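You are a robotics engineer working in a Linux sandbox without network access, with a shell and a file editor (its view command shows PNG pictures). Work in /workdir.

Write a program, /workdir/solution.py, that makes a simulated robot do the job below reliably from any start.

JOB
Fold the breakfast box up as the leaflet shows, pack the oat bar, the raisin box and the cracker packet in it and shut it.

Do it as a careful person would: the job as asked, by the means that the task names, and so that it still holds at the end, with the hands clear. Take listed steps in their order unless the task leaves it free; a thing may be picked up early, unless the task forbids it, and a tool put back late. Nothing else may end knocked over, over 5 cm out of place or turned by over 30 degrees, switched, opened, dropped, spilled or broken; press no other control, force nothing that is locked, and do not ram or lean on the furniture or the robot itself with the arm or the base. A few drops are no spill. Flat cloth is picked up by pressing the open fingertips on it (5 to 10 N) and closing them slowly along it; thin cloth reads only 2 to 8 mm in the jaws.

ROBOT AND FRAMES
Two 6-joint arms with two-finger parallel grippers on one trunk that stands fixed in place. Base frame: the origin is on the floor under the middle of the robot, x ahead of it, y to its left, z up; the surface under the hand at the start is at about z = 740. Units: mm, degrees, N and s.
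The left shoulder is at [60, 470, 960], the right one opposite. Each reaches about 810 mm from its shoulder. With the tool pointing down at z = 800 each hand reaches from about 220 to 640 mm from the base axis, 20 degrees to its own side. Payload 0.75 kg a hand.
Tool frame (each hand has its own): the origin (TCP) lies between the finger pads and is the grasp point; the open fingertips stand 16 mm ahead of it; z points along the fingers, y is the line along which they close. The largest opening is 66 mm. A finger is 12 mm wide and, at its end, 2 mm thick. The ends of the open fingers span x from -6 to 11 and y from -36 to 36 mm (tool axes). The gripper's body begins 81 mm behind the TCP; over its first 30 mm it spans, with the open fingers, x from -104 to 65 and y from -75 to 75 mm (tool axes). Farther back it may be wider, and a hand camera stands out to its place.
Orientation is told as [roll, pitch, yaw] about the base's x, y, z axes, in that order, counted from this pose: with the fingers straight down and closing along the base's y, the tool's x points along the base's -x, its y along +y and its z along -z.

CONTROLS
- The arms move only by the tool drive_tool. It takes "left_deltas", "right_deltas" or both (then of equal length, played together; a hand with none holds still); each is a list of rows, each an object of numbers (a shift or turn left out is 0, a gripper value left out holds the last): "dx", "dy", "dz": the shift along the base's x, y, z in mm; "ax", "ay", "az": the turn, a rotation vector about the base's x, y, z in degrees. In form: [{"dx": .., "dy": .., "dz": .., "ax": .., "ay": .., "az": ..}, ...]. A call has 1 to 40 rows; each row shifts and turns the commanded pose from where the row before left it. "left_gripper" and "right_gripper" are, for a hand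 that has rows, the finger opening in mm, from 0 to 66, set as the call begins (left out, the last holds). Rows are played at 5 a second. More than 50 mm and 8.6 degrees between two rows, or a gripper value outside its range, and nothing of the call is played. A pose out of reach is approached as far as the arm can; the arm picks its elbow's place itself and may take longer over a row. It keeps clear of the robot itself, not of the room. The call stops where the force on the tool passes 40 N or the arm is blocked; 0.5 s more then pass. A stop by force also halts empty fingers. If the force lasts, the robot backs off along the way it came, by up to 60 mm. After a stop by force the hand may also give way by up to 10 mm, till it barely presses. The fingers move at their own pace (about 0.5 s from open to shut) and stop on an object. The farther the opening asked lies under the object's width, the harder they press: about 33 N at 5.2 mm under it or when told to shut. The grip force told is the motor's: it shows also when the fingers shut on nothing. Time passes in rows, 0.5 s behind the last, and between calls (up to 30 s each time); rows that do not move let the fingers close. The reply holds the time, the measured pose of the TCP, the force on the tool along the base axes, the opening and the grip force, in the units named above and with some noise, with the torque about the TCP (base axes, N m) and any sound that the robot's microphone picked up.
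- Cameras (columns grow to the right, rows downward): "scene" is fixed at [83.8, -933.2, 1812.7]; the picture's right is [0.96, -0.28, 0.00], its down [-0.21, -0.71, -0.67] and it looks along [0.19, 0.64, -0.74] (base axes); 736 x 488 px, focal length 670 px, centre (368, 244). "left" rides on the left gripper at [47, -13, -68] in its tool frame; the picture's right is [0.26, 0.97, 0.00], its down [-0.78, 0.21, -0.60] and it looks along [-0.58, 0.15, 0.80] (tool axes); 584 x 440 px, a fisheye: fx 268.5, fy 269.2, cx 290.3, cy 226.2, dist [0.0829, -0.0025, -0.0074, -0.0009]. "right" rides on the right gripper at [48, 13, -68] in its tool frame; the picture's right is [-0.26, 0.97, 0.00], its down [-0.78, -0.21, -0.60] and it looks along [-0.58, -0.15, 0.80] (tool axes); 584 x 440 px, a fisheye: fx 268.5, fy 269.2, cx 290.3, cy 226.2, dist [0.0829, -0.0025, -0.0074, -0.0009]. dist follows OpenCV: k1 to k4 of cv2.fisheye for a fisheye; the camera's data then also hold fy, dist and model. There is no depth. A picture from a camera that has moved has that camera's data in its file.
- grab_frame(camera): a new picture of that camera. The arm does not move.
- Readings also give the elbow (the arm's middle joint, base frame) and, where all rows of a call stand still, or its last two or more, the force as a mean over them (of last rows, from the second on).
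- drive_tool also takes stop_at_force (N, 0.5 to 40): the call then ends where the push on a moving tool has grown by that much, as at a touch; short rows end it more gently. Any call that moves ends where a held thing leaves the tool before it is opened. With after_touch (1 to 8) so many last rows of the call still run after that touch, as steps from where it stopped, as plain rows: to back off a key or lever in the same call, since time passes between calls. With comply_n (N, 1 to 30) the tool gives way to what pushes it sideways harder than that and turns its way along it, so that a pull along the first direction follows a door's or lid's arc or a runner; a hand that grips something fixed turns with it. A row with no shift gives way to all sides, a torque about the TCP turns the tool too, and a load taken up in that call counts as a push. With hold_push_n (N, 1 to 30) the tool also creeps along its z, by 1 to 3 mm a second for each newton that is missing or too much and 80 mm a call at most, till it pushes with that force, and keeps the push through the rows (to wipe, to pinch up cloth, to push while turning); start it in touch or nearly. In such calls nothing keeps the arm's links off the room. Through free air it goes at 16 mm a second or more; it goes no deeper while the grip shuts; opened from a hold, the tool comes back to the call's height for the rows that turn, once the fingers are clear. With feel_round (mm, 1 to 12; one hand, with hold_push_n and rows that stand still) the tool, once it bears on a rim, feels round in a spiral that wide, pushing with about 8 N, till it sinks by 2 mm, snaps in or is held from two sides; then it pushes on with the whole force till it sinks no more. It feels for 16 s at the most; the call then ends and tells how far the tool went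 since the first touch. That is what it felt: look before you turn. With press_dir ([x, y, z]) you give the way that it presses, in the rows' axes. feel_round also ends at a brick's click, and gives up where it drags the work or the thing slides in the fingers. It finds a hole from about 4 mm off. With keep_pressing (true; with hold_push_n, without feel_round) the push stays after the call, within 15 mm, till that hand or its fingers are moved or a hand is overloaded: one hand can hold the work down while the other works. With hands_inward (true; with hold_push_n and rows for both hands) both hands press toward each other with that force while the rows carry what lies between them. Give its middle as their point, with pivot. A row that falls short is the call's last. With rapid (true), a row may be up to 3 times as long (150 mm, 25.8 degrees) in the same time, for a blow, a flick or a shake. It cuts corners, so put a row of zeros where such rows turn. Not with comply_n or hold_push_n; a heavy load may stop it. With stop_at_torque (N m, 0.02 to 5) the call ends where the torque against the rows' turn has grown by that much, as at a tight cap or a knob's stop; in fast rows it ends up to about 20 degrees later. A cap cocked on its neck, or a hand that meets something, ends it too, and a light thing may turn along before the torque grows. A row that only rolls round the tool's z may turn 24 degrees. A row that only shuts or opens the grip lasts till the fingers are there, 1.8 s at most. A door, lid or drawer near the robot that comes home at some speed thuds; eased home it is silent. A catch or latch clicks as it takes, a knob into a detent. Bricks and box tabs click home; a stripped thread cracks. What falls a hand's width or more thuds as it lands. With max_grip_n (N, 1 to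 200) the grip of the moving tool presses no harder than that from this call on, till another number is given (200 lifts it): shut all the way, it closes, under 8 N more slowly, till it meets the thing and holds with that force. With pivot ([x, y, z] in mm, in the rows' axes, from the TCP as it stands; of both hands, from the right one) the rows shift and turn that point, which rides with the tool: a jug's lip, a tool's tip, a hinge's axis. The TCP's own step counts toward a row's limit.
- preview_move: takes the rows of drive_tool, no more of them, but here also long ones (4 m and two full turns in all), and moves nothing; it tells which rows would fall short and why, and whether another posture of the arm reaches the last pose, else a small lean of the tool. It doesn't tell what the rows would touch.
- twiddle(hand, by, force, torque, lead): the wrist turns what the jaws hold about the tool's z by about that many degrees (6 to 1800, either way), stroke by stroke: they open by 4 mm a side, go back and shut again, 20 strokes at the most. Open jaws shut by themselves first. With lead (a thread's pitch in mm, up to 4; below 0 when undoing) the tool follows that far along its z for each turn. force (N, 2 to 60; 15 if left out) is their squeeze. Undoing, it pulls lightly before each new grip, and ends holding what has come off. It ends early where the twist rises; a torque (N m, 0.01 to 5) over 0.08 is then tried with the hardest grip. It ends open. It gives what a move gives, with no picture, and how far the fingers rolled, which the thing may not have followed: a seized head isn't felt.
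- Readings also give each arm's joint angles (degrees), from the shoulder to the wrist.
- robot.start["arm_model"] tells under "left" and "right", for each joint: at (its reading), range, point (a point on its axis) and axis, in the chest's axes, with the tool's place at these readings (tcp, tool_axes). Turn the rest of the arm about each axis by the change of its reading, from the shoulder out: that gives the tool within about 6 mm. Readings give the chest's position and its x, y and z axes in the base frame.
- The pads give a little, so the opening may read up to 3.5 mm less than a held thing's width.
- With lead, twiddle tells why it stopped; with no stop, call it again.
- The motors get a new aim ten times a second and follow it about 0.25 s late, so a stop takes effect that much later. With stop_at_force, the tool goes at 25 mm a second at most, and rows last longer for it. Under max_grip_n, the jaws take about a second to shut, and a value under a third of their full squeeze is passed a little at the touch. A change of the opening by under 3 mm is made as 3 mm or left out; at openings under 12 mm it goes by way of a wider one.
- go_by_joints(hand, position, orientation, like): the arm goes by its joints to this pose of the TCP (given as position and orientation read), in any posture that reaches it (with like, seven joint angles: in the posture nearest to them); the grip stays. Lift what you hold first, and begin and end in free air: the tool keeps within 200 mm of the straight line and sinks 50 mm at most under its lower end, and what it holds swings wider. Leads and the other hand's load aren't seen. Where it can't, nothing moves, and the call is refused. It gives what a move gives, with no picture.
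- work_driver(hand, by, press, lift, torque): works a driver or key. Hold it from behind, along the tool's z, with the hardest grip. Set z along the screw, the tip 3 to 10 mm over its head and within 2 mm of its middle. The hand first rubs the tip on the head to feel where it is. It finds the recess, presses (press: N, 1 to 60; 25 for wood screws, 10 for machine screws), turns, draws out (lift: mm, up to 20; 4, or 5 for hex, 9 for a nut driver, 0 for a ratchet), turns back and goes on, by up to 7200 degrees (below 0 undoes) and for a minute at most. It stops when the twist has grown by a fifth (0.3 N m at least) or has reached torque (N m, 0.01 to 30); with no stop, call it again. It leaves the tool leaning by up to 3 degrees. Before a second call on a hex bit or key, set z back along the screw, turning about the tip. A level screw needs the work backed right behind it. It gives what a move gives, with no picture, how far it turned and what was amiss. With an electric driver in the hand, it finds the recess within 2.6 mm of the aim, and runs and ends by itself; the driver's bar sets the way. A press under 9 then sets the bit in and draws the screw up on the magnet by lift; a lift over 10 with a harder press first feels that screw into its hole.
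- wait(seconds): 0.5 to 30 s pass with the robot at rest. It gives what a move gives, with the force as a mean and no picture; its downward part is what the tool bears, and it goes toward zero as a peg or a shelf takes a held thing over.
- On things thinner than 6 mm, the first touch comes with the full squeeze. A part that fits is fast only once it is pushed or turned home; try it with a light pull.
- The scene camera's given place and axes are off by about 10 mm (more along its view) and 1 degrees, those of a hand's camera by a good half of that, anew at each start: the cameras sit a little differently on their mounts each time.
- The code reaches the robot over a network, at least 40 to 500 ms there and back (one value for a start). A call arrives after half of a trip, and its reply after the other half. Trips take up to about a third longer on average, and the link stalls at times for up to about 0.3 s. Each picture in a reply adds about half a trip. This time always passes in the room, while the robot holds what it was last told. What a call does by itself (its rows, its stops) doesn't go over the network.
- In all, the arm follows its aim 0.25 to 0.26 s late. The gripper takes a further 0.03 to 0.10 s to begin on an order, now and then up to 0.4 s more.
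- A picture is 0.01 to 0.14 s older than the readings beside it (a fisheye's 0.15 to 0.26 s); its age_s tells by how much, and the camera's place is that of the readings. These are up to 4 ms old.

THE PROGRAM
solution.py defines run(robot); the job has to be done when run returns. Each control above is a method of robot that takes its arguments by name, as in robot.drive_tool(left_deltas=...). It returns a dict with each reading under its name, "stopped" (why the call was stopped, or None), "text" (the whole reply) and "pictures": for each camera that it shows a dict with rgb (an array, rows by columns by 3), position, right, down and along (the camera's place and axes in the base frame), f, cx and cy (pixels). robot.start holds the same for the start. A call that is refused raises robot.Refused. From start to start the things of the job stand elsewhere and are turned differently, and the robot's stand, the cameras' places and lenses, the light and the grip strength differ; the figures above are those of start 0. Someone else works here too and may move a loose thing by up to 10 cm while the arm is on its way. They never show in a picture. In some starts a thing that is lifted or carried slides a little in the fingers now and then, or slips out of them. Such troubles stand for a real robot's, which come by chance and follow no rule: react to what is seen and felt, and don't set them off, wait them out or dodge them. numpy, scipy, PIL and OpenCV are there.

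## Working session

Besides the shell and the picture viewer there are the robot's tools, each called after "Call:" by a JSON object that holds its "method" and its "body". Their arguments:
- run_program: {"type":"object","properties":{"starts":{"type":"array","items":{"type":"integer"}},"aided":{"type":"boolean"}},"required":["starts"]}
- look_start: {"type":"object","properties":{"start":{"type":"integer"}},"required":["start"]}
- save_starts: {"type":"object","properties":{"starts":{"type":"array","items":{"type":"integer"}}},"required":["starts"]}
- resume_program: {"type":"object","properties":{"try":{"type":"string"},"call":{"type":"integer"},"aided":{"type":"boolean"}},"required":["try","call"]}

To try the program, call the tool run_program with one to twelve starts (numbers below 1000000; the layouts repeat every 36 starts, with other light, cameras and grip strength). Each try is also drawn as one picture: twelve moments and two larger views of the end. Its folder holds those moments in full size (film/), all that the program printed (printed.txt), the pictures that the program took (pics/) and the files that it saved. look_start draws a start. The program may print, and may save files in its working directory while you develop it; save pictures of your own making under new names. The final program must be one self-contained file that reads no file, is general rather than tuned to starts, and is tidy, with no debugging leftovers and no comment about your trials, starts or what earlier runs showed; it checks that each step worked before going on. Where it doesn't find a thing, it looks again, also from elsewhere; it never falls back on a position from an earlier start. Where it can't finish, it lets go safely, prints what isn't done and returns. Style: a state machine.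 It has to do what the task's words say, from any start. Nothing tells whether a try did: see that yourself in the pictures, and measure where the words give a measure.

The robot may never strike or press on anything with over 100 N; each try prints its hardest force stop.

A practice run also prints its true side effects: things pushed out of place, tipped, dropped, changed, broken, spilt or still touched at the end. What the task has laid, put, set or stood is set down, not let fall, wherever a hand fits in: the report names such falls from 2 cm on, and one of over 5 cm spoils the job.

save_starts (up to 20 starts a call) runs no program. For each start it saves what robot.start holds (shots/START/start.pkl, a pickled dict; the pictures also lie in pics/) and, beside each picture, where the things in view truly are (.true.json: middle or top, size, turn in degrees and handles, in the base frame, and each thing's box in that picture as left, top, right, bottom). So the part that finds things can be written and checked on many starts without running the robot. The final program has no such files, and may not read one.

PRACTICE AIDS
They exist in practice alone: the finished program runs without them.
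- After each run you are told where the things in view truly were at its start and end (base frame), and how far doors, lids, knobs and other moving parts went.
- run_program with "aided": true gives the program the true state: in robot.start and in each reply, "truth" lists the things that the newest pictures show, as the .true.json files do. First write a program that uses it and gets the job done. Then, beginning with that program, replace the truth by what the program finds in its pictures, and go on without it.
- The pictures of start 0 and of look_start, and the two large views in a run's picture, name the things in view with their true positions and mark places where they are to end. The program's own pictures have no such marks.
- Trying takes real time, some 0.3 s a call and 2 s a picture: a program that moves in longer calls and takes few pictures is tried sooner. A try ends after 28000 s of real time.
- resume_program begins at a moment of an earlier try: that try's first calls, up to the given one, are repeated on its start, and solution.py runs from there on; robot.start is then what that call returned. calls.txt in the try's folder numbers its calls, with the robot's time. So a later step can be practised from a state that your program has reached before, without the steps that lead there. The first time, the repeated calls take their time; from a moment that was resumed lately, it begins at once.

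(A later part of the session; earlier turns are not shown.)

```bash
cd /workdir; cat dev/est.py dev/vis.py
```

```text
from vis import *

HANDS = ("left", "right")
HINGES = NAMES[1:]
TIP = np.array([3.3, 0.0, 15.5])
MOUNT = {"left": pose(Rotation.from_matrix([[0.256, -0.776, -0.577], [0.967, 0.206, 0.152], [0.0, -0.597, 0.802]]).as_matrix(), (47.3, -11.8, -68.3)),
         "right": pose(Rotation.from_matrix([[-0.257, -0.776, -0.577], [0.966, -0.206, -0.154], [0.0, -0.597, 0.802]]).as_matrix(), (47.3, 11.8, -68.3))}


def weight_torques(hand, q):
    """Rough gravity torques at shoulder and elbow, about 1 in a usual posture."""
    points, axes, tool = arm_frames(hand, q)
    masses = ((points[1] + points[2]) / 2, (points[2] + points[3]) / 2, points[3] + 90 * tool[:3, 2])
    levers = [sum(axes[j] @ np.cross(m - points[j], -Z) for m in masses[j - 1:]) for j in (1, 2)]
    return np.array([0, levers[0] / 900, levers[1] / 400, 0, 0, 0])


class World:
    """Gaussian estimate of the arms' and cameras' errors, the box's place and its crease angles."""

    ARM_SPREAD = [4, 4, 4, 0.4, 0.4, 0.4] + [1.5, 1, 1, 4, 3, 3] + [0.4, 0.4] + [5, 5, 5, 0.7, 0.7, 0.7]
    ARM = {"left": slice(0, 20), "right": slice(20, 40)}
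    SCENE, BOX, ANGLES = slice(40, 46), slice(46, 49), slice(49, 49 + len(HINGES))

    def __init__(self):
        spread = self.ARM_SPREAD * 2 + [12, 12, 18, 1.1, 1.1, 1.1] + [40, 40, 4] + [0.05] * len(HINGES)
        self.x = np.zeros(len(spread))
        self.cov = np.diag(np.square(spread, dtype=float))

    def box(self, x=None):
        return on_table(*(self.x if x is None else x)[self.BOX])

    def angles(self, x=None):
        return dict(zip(HINGES, (self.x if x is None else x)[self.ANGLES]))

    def arm_error(self, hand, q, x):
        e = x[self.ARM[hand]]
        base = pose(position=shoulder(hand)) @ twist(e[:6]) @ pose(position=-shoulder(hand))
        return base, e[6:12] + np.r_[0, e[12:14], 0, 0, 0] * weight_torques(hand, q)

    def tool(self, hand, q, x=None):
        """True pose of the tool at these joint readings."""
        base, offsets = self.arm_error(hand, q, self.x if x is None else x)
        return base @ forward(hand, q + offsets)

    def readings_for(self, hand, tool, near):
        """Joint readings at which the tool truly has this pose."""
        base, offsets = self.arm_error(hand, near, self.x)
        q = joints_for(hand, inverse(base) @ tool, near + offsets)
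        return None if q is None else q - self.arm_error(hand, q, self.x)[1]

    def mount(self, hand, x=None):
        return MOUNT[hand] @ twist((self.x if x is None else x)[self.ARM[hand]][14:])

    def camera(self, picture, x=None):
        x = self.x if x is None else x
        if picture.name == "scene":
            return picture.told @ twist(x[self.SCENE])
        return self.tool(picture.name, picture.joints, x) @ self.mount(picture.name, x)

    def loosen(self, shift=0.0, turn=0.0, **angles):
        """Add doubt to the box's place; set creases to (expected angle, spread)."""
        self.cov[self.BOX, self.BOX] += np.diag(np.square([shift, shift, turn]))
        for name, (value, spread) in angles.items():
            i = self.ANGLES.start + HINGES.index(name)
            self.x[i] = value
            self.cov[i, :] = self.cov[:, i] = 0
            self.cov[i, i] = spread ** 2

    def update(self, pictures, reaches=(12, 8, 5, 3, 3)):
        """Fit the box's outline in the pictures; returns the share and number of edge points that agree."""
        count = len(self.x)
        jitter = np.tile([0.5, 0.5, 0.5, 0.12, 0.12, 0.12], len(pictures))
        prior = np.zeros((count + len(jitter),) * 2)
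        prior[:count, :count] = np.linalg.inv(self.cov)
        prior[count:, count:] = np.diag(jitter ** -2.0)
        start = np.r_[self.x, 0 * jitter]
        x = start.copy()

        def view(k, v):
            return inverse(self.box(v)) @ self.camera(pictures[k], v) @ twist(v[count + 6 * k:count + 6 * k + 6])

        for reach in reaches:
            now, slopes = [], []
            for k, picture in enumerate(pictures):
                camera, angles = view(k, x), self.angles(x)
                edges = find_edges(picture, camera, angles, reach)
                errors = edge_errors(picture, camera, angles, edges)
                slope = np.zeros((len(errors), len(x)))
                local = np.column_stack([(edge_errors(picture, camera @ twist(0.01 * e), angles, edges) - errors) / 0.01
                                         for e in np.eye(6)])
                own = self.SCENE if picture.name == "scene" else self.ARM[picture.name]
                for i in np.r_[own, self.BOX, count + 6 * k:count + 6 * k + 6]:
                    change = inverse(camera) @ view(k, x + 0.01 * np.eye(len(x))[i])
                    slope[:, i] = local @ np.r_[change[:3, 3], logm(change[:3, :3])] / 0.01
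                for i, name in enumerate(HINGES, self.ANGLES.start):
                    if self.cov[i, i] > 0.01:
                        moved = {**angles, name: angles[name] + 0.01}
                        slope[:, i] = (edge_errors(picture, camera, moved, edges) - errors) / 0.01
                now.append(errors)
                slopes.append(slope)
            now, slope = np.concatenate(now), np.concatenate(slopes)
            step, scale = np.zeros(len(x)), reach / 4
            for _ in range(6):
                weight = 1 / (1 + ((now + slope @ step) / scale) ** 2) / max(scale, 1.2) ** 2
                normal = slope.T @ (slope * weight[:, None]) + prior
                step = -np.linalg.solve(normal, slope.T @ (weight * now) + prior @ (x - start))
            x = x + step
        self.x, self.cov = x[:count], np.linalg.inv(normal)[:count, :count]
        good = int((np.abs(now + slope @ step) < 1.2).sum())
        return good / max(len(now), 1), good
from geo import *

NAMES = list(PANELS)


def inside(polygon, points, margin=0.0):
    """Which flat points lie inside a (nearly convex, anticlockwise) outline."""
    hull = HULLS[polygon]
    return ((points[..., None, :2] * hull[:, :2]).sum(-1) < hull[:, 2] + margin).all(-1)


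def half_planes(outline):
    corners = cv2.convexHull(np.array(outline, np.float32), clockwise=False)[:, 0].astype(float)
    along = np.roll(corners, -1, 0) - corners
    normals = np.stack([along[:, 1], -along[:, 0]], 1) / np.linalg.norm(along, axis=1)[:, None]
    return np.column_stack([normals, (normals * corners).sum(1)])


HULLS = {name: half_planes(panel[3]) for name, panel in PANELS.items()}


def rim_points(spacing=7.0):
    """Points round each panel: panel index, place in the blank, outward direction, neighbour."""
    rows = []
    for index, name in enumerate(NAMES):
        corners = np.array(PANELS[name][3], float)
        if cv2.contourArea(corners.astype(np.float32), True) < 0:
            corners = corners[::-1]
        for a, b in zip(corners, np.roll(corners, -1, 0)):
            length = np.linalg.norm(b - a)
            out = np.array([b[1] - a[1], a[0] - b[0]]) / length
            count = int((length - 3) / spacing + 0.5)
            for k in range(count):
                point = a + (b - a) * (1.5 + (length - 3) * (k + 0.5) / count) / length
                joined = [n for n in NAMES if n != name and inside(n, point + 0.6 * out)
                          and (PANELS[n][0] == name or PANELS[name][0] == n)]
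                rows.append([index, *point, *out, NAMES.index(joined[0]) if joined else -1])
    rows = np.array(rows)
    zeros = np.zeros(len(rows))
    return (rows[:, 0].astype(int), np.column_stack([rows[:, 1:3], zeros]),
            np.column_stack([rows[:, 3:5], zeros]), rows[:, 5].astype(int))


RIM_PANEL, RIM_POINT, RIM_OUT, RIM_NEXT = rim_points()


def stacked(angles):
    poses = panel_poses(angles)
    return np.array([poses[name] for name in NAMES])


def carry(poses, points):
    return np.einsum("nij,nj->ni", poses[:, :3, :3], points) + poses[:, :3, 3]


def first_hit(poses, eye, targets):
    """Where rays from the eye first meet card, as a share of the way to their targets, and on which panel."""
    share, which = np.full(len(targets), np.inf), np.full(len(targets), -1)
    for index, name in enumerate(NAMES):
        back = inverse(poses[index])
        start, ends = apply(back, eye), apply(back, targets)
        for face in (0.0, CARD):
            with np.errstate(divide="ignore", invalid="ignore"):
                s = (face - start[2]) / (ends[:, 2] - start[2])
                hit = (s > 0) & (s < share) & inside(name, start + s[:, None] * (ends - start))
            share[hit], which[hit] = s[hit], index
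    return share, which


def outline_seen(picture, camera, angles):
    """Visible rim points for a camera pose in the box frame: panel, point, pixel, outward normal, backdrop."""
    poses = stacked(angles)
    eye = camera[:3, 3]
    each = poses[RIM_PANEL]
    place = carry(each, RIM_POINT + Z * CARD / 2)
    out = np.einsum("nij,nj->ni", each[:, :3, :3], RIM_OUT)
    face = each[:, :3, 2]
    to_eye = eye - place
    distance = np.linalg.norm(to_eye, axis=1)
    top_near = (to_eye * face).sum(1) > 0
    cut_seen = (to_eye * out).sum(1) > 0
    points = RIM_POINT + np.outer(top_near != cut_seen, Z * CARD)
    place = carry(each, points)
    to_camera = inverse(camera)
    pixels = picture.project(apply(to_camera, place))
    along = picture.project(apply(to_camera, place + np.cross(face, out))) - pixels
    normals = np.stack([along[:, 1], -along[:, 0]], 1) / (np.linalg.norm(along, axis=1)[:, None] + 1e-9)
    middle = picture.project(apply(to_camera, carry(each, RIM_POINT - 3 * RIM_OUT + Z * CARD / 2)))
    normals *= np.sign(((pixels - middle) * normals).sum(1))[:, None]
    keep = (pixels > 6).all(1) & (pixels < picture.size - 6).all(1) & (apply(to_camera, place)[:, 2] > 20)
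    share, _ = first_hit(poses, eye, place)
    keep &= share > 1 - 4.0 / distance
    backdrop = np.full(len(place), -1)
    for offset in (5.0, 2.0):
        rays = picture.rays(pixels + offset * normals) @ camera[:3, :3].T
        share, which = first_hit(poses, eye, eye + rays * distance[:, None])
        backdrop = np.where(which >= 0, which, backdrop)
        keep &= (which < 0) | (share > 1 + 6.0 / distance)
    return RIM_PANEL[keep], points[keep], pixels[keep], normals[keep], backdrop[keep]


def find_edges(picture, camera, angles, reach):
    """Match the box's outline against the table: panel, point, found pixel, normal."""
    panel, points, pixels, normals, backdrop = outline_seen(picture, camera, angles)
    keep = backdrop < 0
    panel, points, pixels, normals = panel[keep], points[keep], pixels[keep], normals[keep]
    if not len(panel):
        return panel, points, pixels, normals
    steps = np.arange(-reach - 4, reach + 4.01, 0.5)
    line = pixels[:, None] + steps[None, :, None] * normals[:, None]
    brown = picture.sample(picture.brown, line)
    light = np.log(picture.sample(picture.light, line) + 4)
    lit = cv2.erode(light, np.ones((1, 17))) > np.log(picture.dark + 4)
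    kernel = np.array([[1, 1, 1, 1, 1, 0.5, 0, -0.5, -1, -1, -1, -1, -1]], np.float32) / 5.5
    fall = cv2.filter2D(brown, -1, kernel)
    rise = -cv2.filter2D(light, -1, kernel)
    score = np.where(lit & (fall > 0.08), fall + 0.3 * np.clip(rise, -0.2, 0.8), 0)
    score[:, :8] = score[:, -8:] = 0
    best = np.argmax(score * (1 - 0.4 * (steps / (reach + 4)) ** 2), 1).clip(1, len(steps) - 2)
    rows = np.arange(len(best))
    before, peak, after = score[rows, best - 1], score[rows, best], score[rows, best + 1]
    good = (peak > 0.15) & (before > 0) & (after > 0)
    shift = steps[best] + 0.5 * np.clip(0.5 * (before - after) / np.minimum(before - 2 * peak + after, -1e-4), -1, 1)
    return panel[good], points[good], (pixels + shift[:, None] * normals)[good], normals[good]


def edge_errors(picture, camera, angles, edges):
    panel, points, pixels, normals = edges
    seen = picture.project(apply(inverse(camera), carry(stacked(angles)[panel], points)))
    return ((seen - pixels) * normals).sum(1)


def solve(errors, x, sigma, scale, rounds=3):
    """Robust Gauss-Newton; x is pulled toward zero with the given spreads."""
    sigma = np.asarray(sigma, float)
    for _ in range(rounds):
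        now = errors(x)
        slope = np.column_stack([(errors(x + 0.01 * e) - now) / 0.01 for e in np.eye(len(x))])
        step = np.zeros(len(x))
        for _ in range(4):
            weight = 1 / (1 + ((now + slope @ step) / scale) ** 2) / max(scale, 1.5) ** 2
            normal = slope.T @ (slope * weight[:, None]) + np.diag(sigma ** -2.0)
            step = -np.linalg.solve(normal, slope.T @ (weight * now) + x / sigma ** 2)
        x = x + step
    return x, normal


def fit_camera(picture, camera, angles, sigma, reaches=(24, 16, 10, 6, 4, 3)):
    x = np.zeros(6)
    for reach in reaches:
        edges = find_edges(picture, camera @ twist(x), angles, reach)
        x, normal = solve(lambda v: edge_errors(picture, camera @ twist(v), angles, edges), x, sigma, reach / 4, 2)
    return camera @ twist(x), edges, edge_errors(picture, camera @ twist(x), angles, edges), normal


def blank_mask(yaw, cell, size):
    mask = np.zeros((size, size), np.uint8)
    for panel in PANELS.values():
        corners = (np.array(panel[3]) + (0, 90)) @ rot(Z, yaw)[:2, :2].T / cell + size // 2
        cv2.fillPoly(mask, [np.round(corners[:, ::-1] * 8).astype(np.int32)], 1, shift=3)
    return mask


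def search_blank(picture, camera, yaws, cell=6.0):
    """Coarse place of the flat blank on the table, and how well it fits."""
    xs, ys = np.arange(-300, 1000, cell), np.arange(-1000, 700, cell)
    grid = np.stack([*np.meshgrid(xs, ys, indexing="ij"), np.full((len(xs), len(ys)), TABLE)], -1)
    local = apply(inverse(camera), grid)
    pixels = picture.project(local)
    valid = (picture.sample(picture.light, pixels) > picture.dark) & (local[..., 2] > 0)
    brown = picture.sample(picture.brown, pixels)
    best = (-np.inf, None)
    work = valid & (abs(grid[..., 0] - 380) < 200) & (abs(grid[..., 1] + 100) < 500)
    low, high = np.percentile(brown[work], [20, 88])
    image = (np.clip((brown - (low + high) / 2) / (high - low) * 3, -1, 1) * valid).astype(np.float32)
    size = int(680 / cell) | 1
    for yaw in yaws:
        mask = blank_mask(yaw, cell, size)
        ring = cv2.dilate(mask, np.ones((9, 9))) - mask
        band = mask - cv2.erode(mask, np.ones((9, 9)))
        template = (0.25 * mask + band - 1.0 * ring.astype(float)).astype(np.float32)
        score = cv2.matchTemplate(image, template, cv2.TM_CCORR) / np.abs(template).sum()
        i, j = np.unravel_index(score.argmax(), score.shape)
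        if score[i, j] > best[0]:
            middle = np.array([xs[i + size // 2], ys[j + size // 2], 0]) + rot(Z, yaw) @ (0, 90, 0)
            best = (score[i, j], on_table(middle[0], middle[1], yaw))
    return best
```

```bash
cd /workdir; sed -n 1,290p dev/job.py
```

```text
from ex import *
from util import truebox,xyyaw
OTHER={'left':'right','right':'left'}
def crease(name,station=0.):
    """frame on a crease of the flat blank: x toward the flap's edge, z up"""
    _,p,axis,_=PANELS[name]; out=np.cross(Z,axis)
    return pose(np.column_stack([out,np.cross(Z,out),Z]),np.r_[p,0]+station*abs(axis))
class Job(Rig):
    def sync(s):
        T={k:v for k,v in s.truth.items() if v['n']==s.n}
        flat={k:v for k,v in T.items() if k=='breakfast box' or (abs(v.get('now',9))<3 and v['centre'][2]<744)}
        b=s.truth['breakfast box']
        B=truebox(flat) if len(flat)>2 and 'breakfast box' in flat else on_table(*b['centre'][:2],b['yaw']-180)
        s.world.x[World.BOX]=xyyaw(B)+np.r_[s.__dict__.get('bias',[0,0]),0]
        for i,n in enumerate(HINGES,World.ANGLES.start):
            t=s.truth.get('breakfast box '+TN[n])
            if t: s.world.x[i]=t['now']
        return s.world.box()
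    def st(s,tag,*names,hands=HANDS):
        s.show=hands; status(s,tag,*names)
        for h in hands:
            if s.r[h+'_gripper_force']>4: s.say('      ',h,'w',s.r[h+'_width'],s.r[h+'_gripper_force'])
        snd=[v for k,v in s.r.items() if 'sound' in k]
        if snd and snd[0]: s.say('      SOUND',snd)
    def joints(s,h,T):
        q=s.world.readings_for(h,T,np.array([45,30,85,0,60,0.]))
        if q is None: return None
        if q[4]<0: q=q*[1,1,1,1,-1,1]+[0,0,0,180,0,180]
        q[3:]=wrap(q[3:]); return q
    def margin(s,h,Ts):
        qs=[s.joints(h,T) for T in Ts]
        if any(q is None for q in qs): return -99
        if np.abs(np.diff([q[5] for q in qs]+[qs[-1][5]])).max()>170: return -50
        return min(joint_margin(q) for q in qs)
    def route(s,h,T,height):
        a=s.goal[h]; up=a.copy(); up[2,3]=max(a[2,3],TABLE+height); over=T.copy(); over[2,3]=max(T[2,3],TABLE+height)
        qa,qb=s.joints(h,up),s.joints(h,over)
        if qa is None or qb is None: raise Unreachable(h,up,over)
        n=int(max(abs(qb-qa).max()/6,np.linalg.norm(gap(up,over)[:3])/40,np.linalg.norm(gap(up,over)[3:])/7))+1
        mid=[s.world.tool(h,qa+(qb-qa)*k/n) for k in range(1,n)]
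        return ([up] if up[2,3]>a[2,3]+1 else [])+mid+[over,T]
    def travel(s,goals,height=110,grip={},**kw):
        for h in goals: s.arms[h].push=np.zeros(3)
        assert s.go({h:s.route(h,T,height) for h,T in goals.items()},grip,rest=1,free=True,turn=8,step=45,**kw)
    def park(s,h):
        return frame([300,-300*SIDE[h],TABLE+170],-Z,Y)
    def seat(s,h,T,w,z):
        """the pose moved up or down till its lowest fingertip corner is z over the table"""
        corners=[(x,y,TIP[2]) for x in (-2,8.5) for y in (-w/2-2,w/2+2)]
        return pose(position=Z*(TABLE+z+s.dz[h]-apply(T,corners)[:,2].min()))@T
    def jaws(s,h,w,**kw):
        s.r=s.robot.drive_tool(**{h+'_deltas':[{'dx':0.0}],h+'_gripper':float(w)},**kw); s.n+=1
        for k in HANDS: s.arms[k].read(s.r)
        s.note('move',s.r)
        if s.r['stopped']: s.say('STOP',s.r['stopped']); s.resync(h)
    def press(s,h,force,tries=2):
        A=s.arms[h]
        for k in range(tries):
            miss=force-A.force[2]
            if abs(miss)<3.5: break
            s.go({h:s.goal[h]},push={h:A.push-Z*np.clip(miss,-8,12)})
    def nip(s,h,name,station,length,sign,inside=8.,roll=36,squeeze=18,lean=0):
        E=s.sync()@crease(name,station); w=min(66,length+inside+7); tilt=-np.degrees(2.6/w)
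        side=Y*np.tan(np.radians(lean))*np.sign(E[:3,1]@(E[:3,3]-shoulder(h)))
        def R(z,a,w): return E@frame([-inside,0,z+s.dz[h]+5*sd(lean)],side+[sd(a),0,-cd(a)],sign*np.array([cd(a),0,sd(a)]),-sign*w/2)
        s.travel({h:R(25,tilt,w)},grip={h:w})
        s.go({h:R(10,tilt,w)},rest=1,step=8,free=True)
        s.go({h:R(3,tilt,w)},step=5,push={h:-8*Z})
        s.go({h:[R(3,tilt,w-2),R(3,tilt,w-5)]},push={h:-15*Z},grip={h:w-4})
        s.press(h,20)
        s.jaws(h,length-8,max_grip_n=squeeze); s.st('squeeze',name,hands=[h])
        w=s.arms[h].width
        s.go({h:R(3,roll,w-2)},turn=7.5); s.st('roll',name,*(['top'] if name=='inner' else []),hands=[h])
        s.go({h:[R(12,roll,w),R(45,roll-10,w)]},grip={h:s.arms[h].width+3},push={h:0*Z},step=25)
    def holder(s,h,u,v,z,lean=30,closing=X):
        B=s.world.box()
        return s.seat(h,B@frame([u,v,z],[0,SIDE[h]*sd(lean),-cd(lean)],closing),40,z)
    def sweep(s,h,name,station,length,sign,top,hold,lean=12):
        o=OTHER[h]; E=s.sync()@crease(name,station); a0=s.world.angles()[name]
        side=E[:3,:3].T@s.world.box()[:3,1]*SIDE[h]*np.tan(np.radians(lean))*[0,1,0]
        def P(r,z,a=5): return E@frame([r,0,z+s.dz[h]+1],side+[-sd(a),0,-cd(a)],sign*X,sign*30)
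        s.travel({h:P(length+10,45),o:s.holder(o,*hold,25)},grip={h:60,o:40})
        s.go({h:P(length+8,12),o:s.holder(o,*hold,12)},rest=1,step=15,free=True)
        s.go({h:P(length+5,1),o:s.holder(o,*hold,3)},push={o:-13*Z},step=6)
        def tip(a):
            if a<=90: return length*cd(a)+1.5*sd(a)-2*cd(a), max(1,length*sd(a)-6-6*sd(a))
            r=length-9; return r*cd(a)+1.5*sd(a), 1.5+r*sd(a)-1.5*cd(a)
        def N(a): return {h:(4.5+max(0,a-130)/4)*E[:3,:3]@[-sd(a),0,cd(a)]}
        for lo,hi in [(a0,30),(30,90),(90,135),(135,155),(155,top)]:
            assert s.go({h:[P(*tip(a)) for a in np.linspace(lo,hi,int((hi-lo)/10)+2)]},push=N(hi),step=10); s.st('arc%d'%hi,name,'bear'+name[-1],hands=[h]) if hi>130 else 0
        firm(s,h,2); s.st('firm',name,'bear'+name[-1],hands=[h])
        s.go({h:[P(*tip(a)) for a in np.linspace(top,90,5)]+[P(10,length-8),P(15,length+25)]},push={h:0*Z},step=20)
        s.go({o:s.holder(o,*hold,30)},push={o:0*Z}); s.st('free',name,'bear'+name[-1])
    def doubt(s,h,z=15):
        s.arms[h].cov[2,2]+=z*z
    def drag(s,x,y,yaw,spots={'left':(0,125),'right':(0,-230)}):
        B=s.sync(); a=xyyaw(B); b=np.array([x,y,yaw])
        def P(h,c,z): return s.seat(h,frame(apply(on_table(*c),np.r_[spots[h],0]),[0,SIDE[h]*(0.4 if h=='left' else 0),-1],Y),10,z)
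        s.travel({h:P(h,a,25) for h in spots},grip={h:10 for h in spots})
        s.go({h:P(h,a,10) for h in spots},rest=1,step=10,free=True)
        kw=dict(hold_push_n=7,press_dir=[0,0,-1])
        s.go({h:P(h,a,5) for h in spots},rest=3,**kw)
        n=int(max(np.linalg.norm(b[:2]-a[:2])/8,abs(b[2]-a[2])/2))+1
        for part in (range(1,n//2+1),range(n//2+1,n+1)):
            s.go({h:[P(h,a+(b-a)*k/n,5) for k in part] for h in spots},push={h:4*unit(P(h,b,5)[:3,3]-P(h,a,5)[:3,3]) for h in spots},**kw); s.st('dragged')
        s.go({h:P(h,b,40) for h in spots},push={h:0*Z for h in spots})
        for h in spots: s.doubt(h); s.arms[h].learn()
        s.go({h:P(h,b,60) for h in spots},rest=1,free=True)
    def place(s,x,y,yaw,tol=8):
        for k in range(3):
            a=xyyaw(s.sync())
            if np.linalg.norm(a[:2]-[x,y])<tol and abs(a[2]-yaw)<2.5: return
            s.drag(x,y,yaw)
    def hold(s,h,u,v,z,lean=10,w=60):
        B=s.world.box()
        return s.seat(h,B@frame([u,v,z],[0,SIDE[h]*sd(lean),-cd(lean)],X*SIDE[h]),w,z)
    def ears(s,h,kind,top=168,r=44,hv=45,poke=False):
        o=OTHER[h]; B=s.sync(); f=-SIDE[h]
        def P(tag,a,z=24):
            k=1 if tag=='+' else -1
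            u=97.5-r*sd(a)+1.5*cd(a)+8*np.clip((90-a)/25,-1,1)
            return B@frame([k*u,f*(98.2+r*cd(a)+2+1.5*sd(a)),z],[0,-f*sd(25),-cd(25)],Y)
        s.travel({o:s.hold(o,0,-f*hv,30),h:P('-',-65,70)},grip={h:0,o:60})
        s.go({o:s.hold(o,0,-f*hv,12)},rest=1,step=15,free=True)
        s.go({o:s.hold(o,0,-f*hv,3)},push={o:-12*Z},step=6); s.st('hold')
        for tag in '-+':
            n=kind+tag; k=1 if tag=='+' else -1
            s.go({h:[P(tag,-65,70),P(tag,-65)]},rest=1,step=25,free=True); s.st('start',n,hands=[h])
            s.go({h:[P(tag,a) for a in np.linspace(-50,top,22)]},step=12); s.st('top',n,'side'+tag,hands=[h])
            s.go({h:[P(tag,a) for a in np.linspace(top,60,6)]},step=20)
            if poke:
                def Q(u,v,z=26): return B@frame([k*u-3,f*v,z],[0,-f*sd(25),-cd(25)],Y)
                s.go({h:[Q(132,122),Q(132,82),Q(105,82)]},step=15); s.st('poke',n,'side'+tag,hands=[h])
                s.go({h:[Q(125,82),Q(125,82,70)]},step=20)
            else: s.go({h:P(tag,60,70)})
            s.st('free',n,'side'+tag,hands=[h])
        s.go({o:s.hold(o,0,-f*hv,40)},push={o:0*Z})
    def poke(s,h,v):
        B=s.world.box(); f=-SIDE[h]
        for k,tag in ((-1,'-'),(1,'+')):
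            def P(u,z): return B@frame([k*u,v,z],[0,-f*sd(30),-cd(30)],Y)
            s.go({h:[P(130,75),P(130,30)]},grip={h:0},step=25,free=True,rest=1)
            s.go({h:[P(104,30)]},step=8,push={h:-k*4*B[:3,0]}); s.st('poke','side'+tag,hands=[h])
            s.go({h:[P(130,30),P(130,75)]},step=15,push={h:0*Z}); s.st('poked','side'+tag,hands=[h])
    def FP(s,v,z,lean,w,finger,u=0,side=0):
        return s.world.box()@frame([u,v,z+s.dz['left']],[np.tan(np.radians(side)),-sd(lean),-cd(lean)],[0,cd(lean),-sd(lean)],finger*w/2)
    def curl(s):
        h,o='left','right'; B=s.sync(); N=('front','top','inner'); P=s.FP
        s.travel({o:s.hold(o,0,-65,30),h:P(215,45,5,40,1)},grip={h:40,o:60})
        s.go({o:s.hold(o,0,-65,12),h:P(212,12,5,40,1)},rest=1,step=15,free=True)
        s.go({o:s.hold(o,0,-65,3),h:P(206,2,5,40,1)},push={o:-13*Z},step=6); s.st('hold',*N)
        for part,push in (([(197,12,8),(186,24,11),(170,33,14)],(-7,2)),([(150,34,18),(132,30,20)],(-4,0)),([(123,20,20),(121,13,20)],(0,-4))):
            s.go({h:[P(v,z,a,40,1) for v,z,a in part]},step=8,push={h:B[:3,:3]@np.r_[0,push]}); s.st('arc',*N,'side+',hands=[h])
        s.go({h:[P(135,30,20,40,1),P(160,45,20,40,1),P(170,70,10,40,1)]},step=15,push={h:0*Z}); s.st('free',*N,hands=[h])
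    def lift(s):
        h,o='left','right'; B=s.world.box(); N=('front','top','inner'); P=s.FP
        s.go({h:[P(153,65,0,0,0),P(155,14,0,0,0)]},step=20,rest=1,free=True)
        s.jaws(h,0,max_grip_n=200); s.st('pinch',*N,hands=[h])
        s.go({h:[P(101.6+54*cd(a)-a/20,14+54*sd(a),-a/5,0,0) for a in range(10,61,10)]},step=10,push={h:4*Z}); s.st('lifted',*N,hands=[h])
        s.go({h:[P(101.6+54*cd(a)-4,14+54*sd(a),-20,0,0) for a in (45,30)]},step=10,push={h:0*Z})
        s.jaws(h,66)
        s.go({h:[P(150,55,0,0,0)]}); s.st('free',*N,hands=[h])
    def rollover(s):
        h,o='left','right'; B=s.world.box(); N=('front','top','inner','side+','side-','fear+'); P=s.FP
        s.go({h:[P(170,45,20,66,1),P(162,12,30,66,1)]},step=15,rest=1,free=True)
        s.go({h:[P(145,15,30,66,1),P(134,21,30,66,1),P(125,30,32,66,1),P(115,37,36,66,1),P(102,41,40,66,1)]},step=8,push={h:-4*B[:3,1]}); s.st('up',*N,hands=[h])
        s.mark('up')
        for v,z,a,w,f in ((102,41,40,36,0),(113,37,35,36,0),(113,33,20,33,4),(108,29,8,27,6),(104,25,0,17,6),(102,22,0,0,4)):
            s.go({h:P(v,z,a,max(w,9),1)},grip={h:w},rest=1,step=4,turn=8,push={h:-f*Z}); s.st('w%d'%w,*N,hands=[h])
        s.jaws(h,0); s.st('pinch',*N,hands=[h]); s.mark('pinched')
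        s.go({h:[P(102,18,0,9,1)]},push={h:B[:3,:3]@[0,-3,-18]},rest=2); s.st('push',*N,hands=[h])
        s.go({h:[P(108,22,0,30,1)]},grip={h:30},push={h:0*Z},rest=2); s.st('open',*N,hands=[h])
        s.go({h:[P(125,22,0,60,1),P(125,90,0,60,1)]},grip={h:60}); s.st('free',*N,hands=[h])
    def break_top(s,short=-1):
        h,o='left','right'; B=s.sync(); N=('front','top','inner'); P=s.FP
        def arc(a,r): return 101.6+r*cd(a),1.5+r*sd(a)
        s.travel({o:s.hold(o,0,-65,30),h:P(212,40,40,40,1)},grip={h:40,o:60})
        s.go({o:s.hold(o,0,-65,12),h:P(210,12,40,40,1)},rest=1,step=15,free=True)
        s.go({o:s.hold(o,0,-65,3),h:P(204,1.5,40,40,1)},push={o:-13*Z},step=6); s.st('hold',*N)
        s.go({h:[P(v,z,40,40,1) for v,z in ((196,2),(186,6),(170,12),(153,19))]},step=8,push={h:B[:3,:3]@[0,-4,1]}); s.st('wedge',*N,hands=[h])
        s.go({h:[P(*arc(a,50),l,40,1) for a,l in ((30,38),(45,32),(60,22),(78,10))]},step=10,push={h:B[:3,:3]@[0,-3,0]}); s.st('up',*N,hands=[h])
        def C(a,l): return P(*(np.array(arc(a,48.1))+short*np.array([sd(l),cd(l)])),l,0,0)
        s.go({h:C(80,10)},grip={h:12},rest=2,push={h:0*Z}); s.st('near',*N,hands=[h])
        s.jaws(h,0,max_grip_n=200); s.st('pinch',*N,hands=[h])
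        for part in (((70,8),(55,2)),((40,-8),(25,-17),(10,-25))):
            s.go({h:[C(a,l) for a,l in part]},step=10,push={h:B[:3,:3]@[0,2,-5]}); s.st('fold',*N,hands=[h])
        s.go({h:[C(25,-15),C(38,-15)]},step=10,push={h:0*Z}); s.st('back',*N,hands=[h])
        s.go({h:[C(38,-15)]},grip={h:39},rest=2); s.st('open',*N,hands=[h])
        s.go({h:[P(128,85,-15,0,0),P(128,110,0,0,0)]}); s.st('free',*N,hands=[h])
    def ears2(s,h,kind,hv=45,z=22):
        o=OTHER[h]; B=s.sync(); f=-SIDE[h]
        def P(k,u,v,w,z=z): return B@frame([k*(u+w/2),f*v,z+s.dz[h]],[0,-f*sd(22),-cd(22)],X*SIDE[h])
        def A(k,a,w,z=z,r=36): return P(k,96.5-r*sd(a)+12*max(0,cd(a))+(6 if a<-60 else 0),98.2+r*cd(a)+6*sd(max(a,0)),w,z)
        s.travel({o:s.hold(o,0,-f*hv,30),h:A(-1,-65,0,75)},grip={h:0,o:60})
        s.go({o:s.hold(o,0,-f*hv,12)},rest=1,step=15,free=True)
        s.go({o:s.hold(o,0,-f*hv,3)},push={o:-12*Z},step=6); s.st('hold')
        for k,tag in ((-1,'-'),(1,'+')):
            n=kind+tag; N=(n,'side'+tag)
            s.go({h:[A(k,-65,0,75),A(k,-65,0)]},grip={h:0},rest=1,step=25,free=True); s.st('start',*N,hands=[h])
            s.go({h:[A(k,a,0) for a in np.linspace(-50,0,4)]},step=15); s.st('0',*N,hands=[h])
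            s.go({h:[A(k,40,54)]*2+[A(k,a,54) for a in np.linspace(55,135,7)]},grip={h:54},step=15); s.st('135',*N,hands=[h])
            s.go({h:[P(k,81,60,14)]},grip={h:14},rest=3,step=15); s.st('pinch',*N,hands=[h])
            s.go({h:[P(k,27,60,66)]*3+[P(k,36,60,66),P(k,36,70,66,75)]},grip={h:66},step=15); s.st('free',*N,hands=[h])
        s.go({o:s.hold(o,0,-f*hv,40)},push={o:0*Z})
    def top2(s,R=68):
        h,o='left','right'; B=s.sync(); N=('front','top','inner','fear+','side+'); P=s.FP; w=50
        def arc(a,r): return 101.6+r*cd(a),1.5+r*sd(a)
        s.travel({o:s.hold(o,0,-30,30,20),h:P(212,40,40,w,1)},grip={h:w,o:60})
        s.go({o:s.hold(o,0,-30,12,20),h:P(210,12,40,w,1)},rest=1,step=15,free=True)
        s.go({o:s.hold(o,0,-30,3,20),h:P(204,1.5,40,w,1)},push={o:-14*Z},step=6); s.st('hold',*N)
        s.go({h:[P(v,z,40,w,1) for v,z in ((196,2),(186,6),(172,13),(161,25))]},step=8,push={h:B[:3,:3]@[0,-4,1]}); s.st('wedge',*N,hands=[h])
        s.go({h:[P(*arc(a,r),40,w,1) for a,r in ((35,R-3),(50,R-2),(65,R-1),(80,R-1),(92,R-1))]},step=10,push={h:B[:3,:3]@[0,-6,0]}); s.st('up',*N,hands=[h])
        r=R-48
        for a,f in ((30,10),(55,10),(80,8)):
            s.go({h:[P(101.6-r*sd(a),49.6+r*cd(a),40-a/8,w,1)]},step=5,push={h:B[:3,:3]@[0,-f*cd(a),-f*sd(a)]}); s.st('top%d'%a,*N,hands=[h])
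        s.go({h:[P(100,68,35,w,1),P(135,64,35,w,1),P(185,52,30,w,1)]},step=15,push={h:0*Z}); s.st('free',*N,hands=[h])
    def inner2(s):
        h,o='left','right'; B=s.world.box(); N=('front','top','inner','fear+','side+'); P=s.FP; w=39
        s.go({h:[P(v,z,a,w,-1) for v,z,a in ((160,105,15),(160,60,38))]},rest=1,free=True)
        s.go({h:[P(v,z,a,w,-1) for v,z,a in ((140,64,38),(118,68,38),(95,67,38),(75,61,38))]},grip={h:w},step=12,push={h:B[:3,:3]@[0,-3,-2]}); s.st('in',*N,hands=[h])
        s.go({h:[P(v,z,a,w,-1) for v,z,a in ((66,47,22),)]},step=6,push={h:B[:3,:3]@[0,-1,-6]}); s.st('flat',*N,hands=[h])
        s.go({h:[P(v,z,a,w,-1) for v,z,a in ((66,30,9),)]},step=6,push={h:B[:3,:3]@[0,0,-6]}); s.st('down',*N,hands=[h])
        for k in range(2):
            if s.go({h:P(103,9,0,29,1)},grip={h:29},rest=1,step=5,push={h:-4*Z}): break
        s.st('w29',*N,hands=[h]); s.mark('low')
        for k in range(2):
            if s.go({h:P(103,9,0,9,1)},grip={h:0},rest=3,step=4,max_grip_n=200,push={h:0*Z}): break
        s.st('pinch',*N,hands=[h]); s.say(s.r['text'][:300]); s.mark('pinched')
        s.go({h:[P(103,9,0,9,1)]},rest=4); s.st('wait',*N,hands=[h])
        s.go({h:[P(113,10,0,30,1)]},grip={h:30},push={h:0*Z},rest=2); s.st('open',*N,hands=[h]); s.say(s.r['text'][:300])
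        s.go({h:[P(128,22,0,60,1),P(128,90,0,60,1)]},grip={h:60}); s.st('free',*N,hands=[h])
    def inner3(s,lean=-15):
        h,o='left','right'; B=s.world.box(); N=('front','top','inner','fear+','side+'); P=s.FP; w=39
        s.go({h:[P(v,z,a,w,-1) for v,z,a in ((160,105,15),(160,60,38))]},rest=1,free=True)
        s.go({h:[P(v,z,a,w,-1) for v,z,a in ((140,64,38),(118,68,38),(95,67,38),(75,61,38))]},grip={h:w},step=12,push={h:B[:3,:3]@[0,-3,-2]}); s.st('in',*N,hands=[h])
        s.go({h:[P(v,z,a,w,-1) for v,z,a in ((66,47,22),(66,30,5))]},step=6,push={h:B[:3,:3]@[0,0,-6]}); s.st('down',*N,hands=[h])
        s.go({h:[P(v,z,a,w,-1) for v,z,a in ((70,18,lean/2),(74,9,lean))]},step=6,push={h:B[:3,:3]@[0,1,-4]}); s.st('low',*N,hands=[h]); s.mark('low')
        T=s.goal[h]@pose(position=Y*9.5)
        for k in range(2):
            if s.go({h:T},grip={h:0},rest=4,step=10,max_grip_n=200,push={h:0*Z}): break
        s.st('pinch',*N,hands=[h]); s.say([l for l in s.r['text'].split('\n') if 'sound' in l or 'click' in l]); s.mark('pinched')
        s.go({h:T},rest=4); s.st('wait',*N,hands=[h])
        s.go({h:P(94,13,lean/2,14,-1)},rest=3); s.st('roll',*N,hands=[h]); s.say([l for l in s.r['text'].split('\n') if 'sound' in l or 'click' in l])
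        s.go({h:P(94,13,0,9,-1)},rest=3); s.st('roll',*N,hands=[h]); s.say([l for l in s.r['text'].split('\n') if 'sound' in l or 'click' in l])
        s.go({h:P(94,13,0,9,-1)},rest=6,max_grip_n=6); s.st('ease',*N,hands=[h]); s.say([l for l in s.r['text'].split('\n') if 'sound' in l or 'click' in l])
        s.go({h:[P(99,13,0,0,0)]},grip={h:30},rest=2); s.st('open',*N,hands=[h]); s.say([l for l in s.r['text'].split('\n') if 'sound' in l or 'click' in l])
        s.go({h:[P(99,22,0,0,0),P(99,90,0,0,0)]},grip={h:60}); s.st('free',*N,hands=[h])
    def heard(s): return ' '.join(l for l in s.r['text'].split('\n') if l.startswith('heard'))
    def gov(s,*a,**kw):
        for k in range(3):
            if s.go(*a,**kw) or 'left the tool' not in s.r['stopped']: return
    def nip2(s,h,name,station,L,sign,lean=0,roll=40,squeeze=17):
        E=s.sync()@crease(name,station); a0=s.world.angles()[name]
        def edge(a): return np.array([L*cd(a)+1.5*sd(a),L*sd(a)-1.5-1.5*cd(a)])
        d=min(L+2,66-7-edge(a0)[0]); w=min(66,d+edge(a0)[0]+9); tilt=-np.degrees(2.6/w) if a0<8 else 0
        side=Y*np.tan(np.radians(lean))*np.sign(E[:3,1]@(E[:3,3]-shoulder(h)))
        def R(z,a,w): return E@frame([-d,0,z+s.dz[h]+5*sd(lean)],side+[sd(a),0,-cd(a)],sign*np.array([cd(a),0,sd(a)]),-sign*w/2)
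        s.travel({h:R(25+edge(a0)[1],tilt,w)},grip={h:w})
        s.go({h:R(10,tilt,w)},rest=1,step=10,free=True)
        s.go({h:R(3,tilt,w)},step=5,push={h:-8*Z})
        s.go({h:[R(3,tilt,w-2),R(3,tilt,w-5)]},push={h:-15*Z},grip={h:w-4})
        s.press(h,20)
        s.jaws(h,0,max_grip_n=squeeze); s.st('squeeze d=%d'%d,name,hands=[h])
        w=s.arms[h].width; d0=d; t=max(edge(a0)[1],0)+2
        def width(l):
            x=(t+d*sd(l))/L
            return w-(L*cd(a0)+d)+L*np.sqrt(1-x*x)+d*cd(l) if x<0.8 else 13
        s.gov({h:[R(3,l,width(l)-2) for l in np.linspace(tilt,roll,7)[1:]]},turn=7.5,rest=3); s.st('roll w%d'%width(roll),name,hands=[h])
        w=s.arms[h].width
        if w<30: s.go({h:[R(3,roll,w)]},rest=2); s.st('more',name,hands=[h]); w=s.arms[h].width
        s.gov({h:[R(12,roll,w),R(50,roll-10,w)]},grip={h:w+4},push={h:0*Z},step=25)
    def flap(s,h,name,station,L,sign,lean=0):
        for k in range(6):
            s.nip2(h,name,station,L,sign,lean); s.look(h); s.st('after',name,hands=[])
            if ang(s,name)>85.5: return
    def crimp(s,h,name,station,L,sign,lean=0,roll=42,top=160,dmax=40):
        E=s.sync()@crease(name,station); a0=s.world.angles()[name]
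        def edge(a): return np.array([L*cd(a)+1.5*sd(a),L*sd(a)-1.5-1.5*cd(a)])
        ex=max(edge(a0)[0],2); d=min(dmax,66-6-ex); w=min(66,d+ex+10)
        side=Y*np.tan(np.radians(lean))*np.sign(E[:3,1]@(E[:3,3]-shoulder(h)))
        def R(z,a,w): return E@frame([-d,0,z+s.dz[h]+5*sd(lean)],side+[sd(a),0,-cd(a)],sign*np.array([cd(a),0,sd(a)]),-sign*w/2)
        a1=0 if a0<55 else 20
        s.travel({h:R(18+edge(a0)[1],a1,w)},grip={h:w})
        s.go({h:R(12,a1,w)},rest=1,step=15,free=True)
        s.go({h:R(3,a1,w)},step=5,push={h:-15*Z}); s.press(h,18); s.st('down d=%d'%d,name,hands=[h])
        def span(th,a): return (edge(th)+[d,0])@[cd(a),sd(a)]
        w=span(a0,a1); t=(edge(a0)+[d,0])@[-sd(a1),cd(a1)]
        steps=[(a1,w-2)]
        if a0<55:
            for a in (roll/3,roll*2/3,roll):
```

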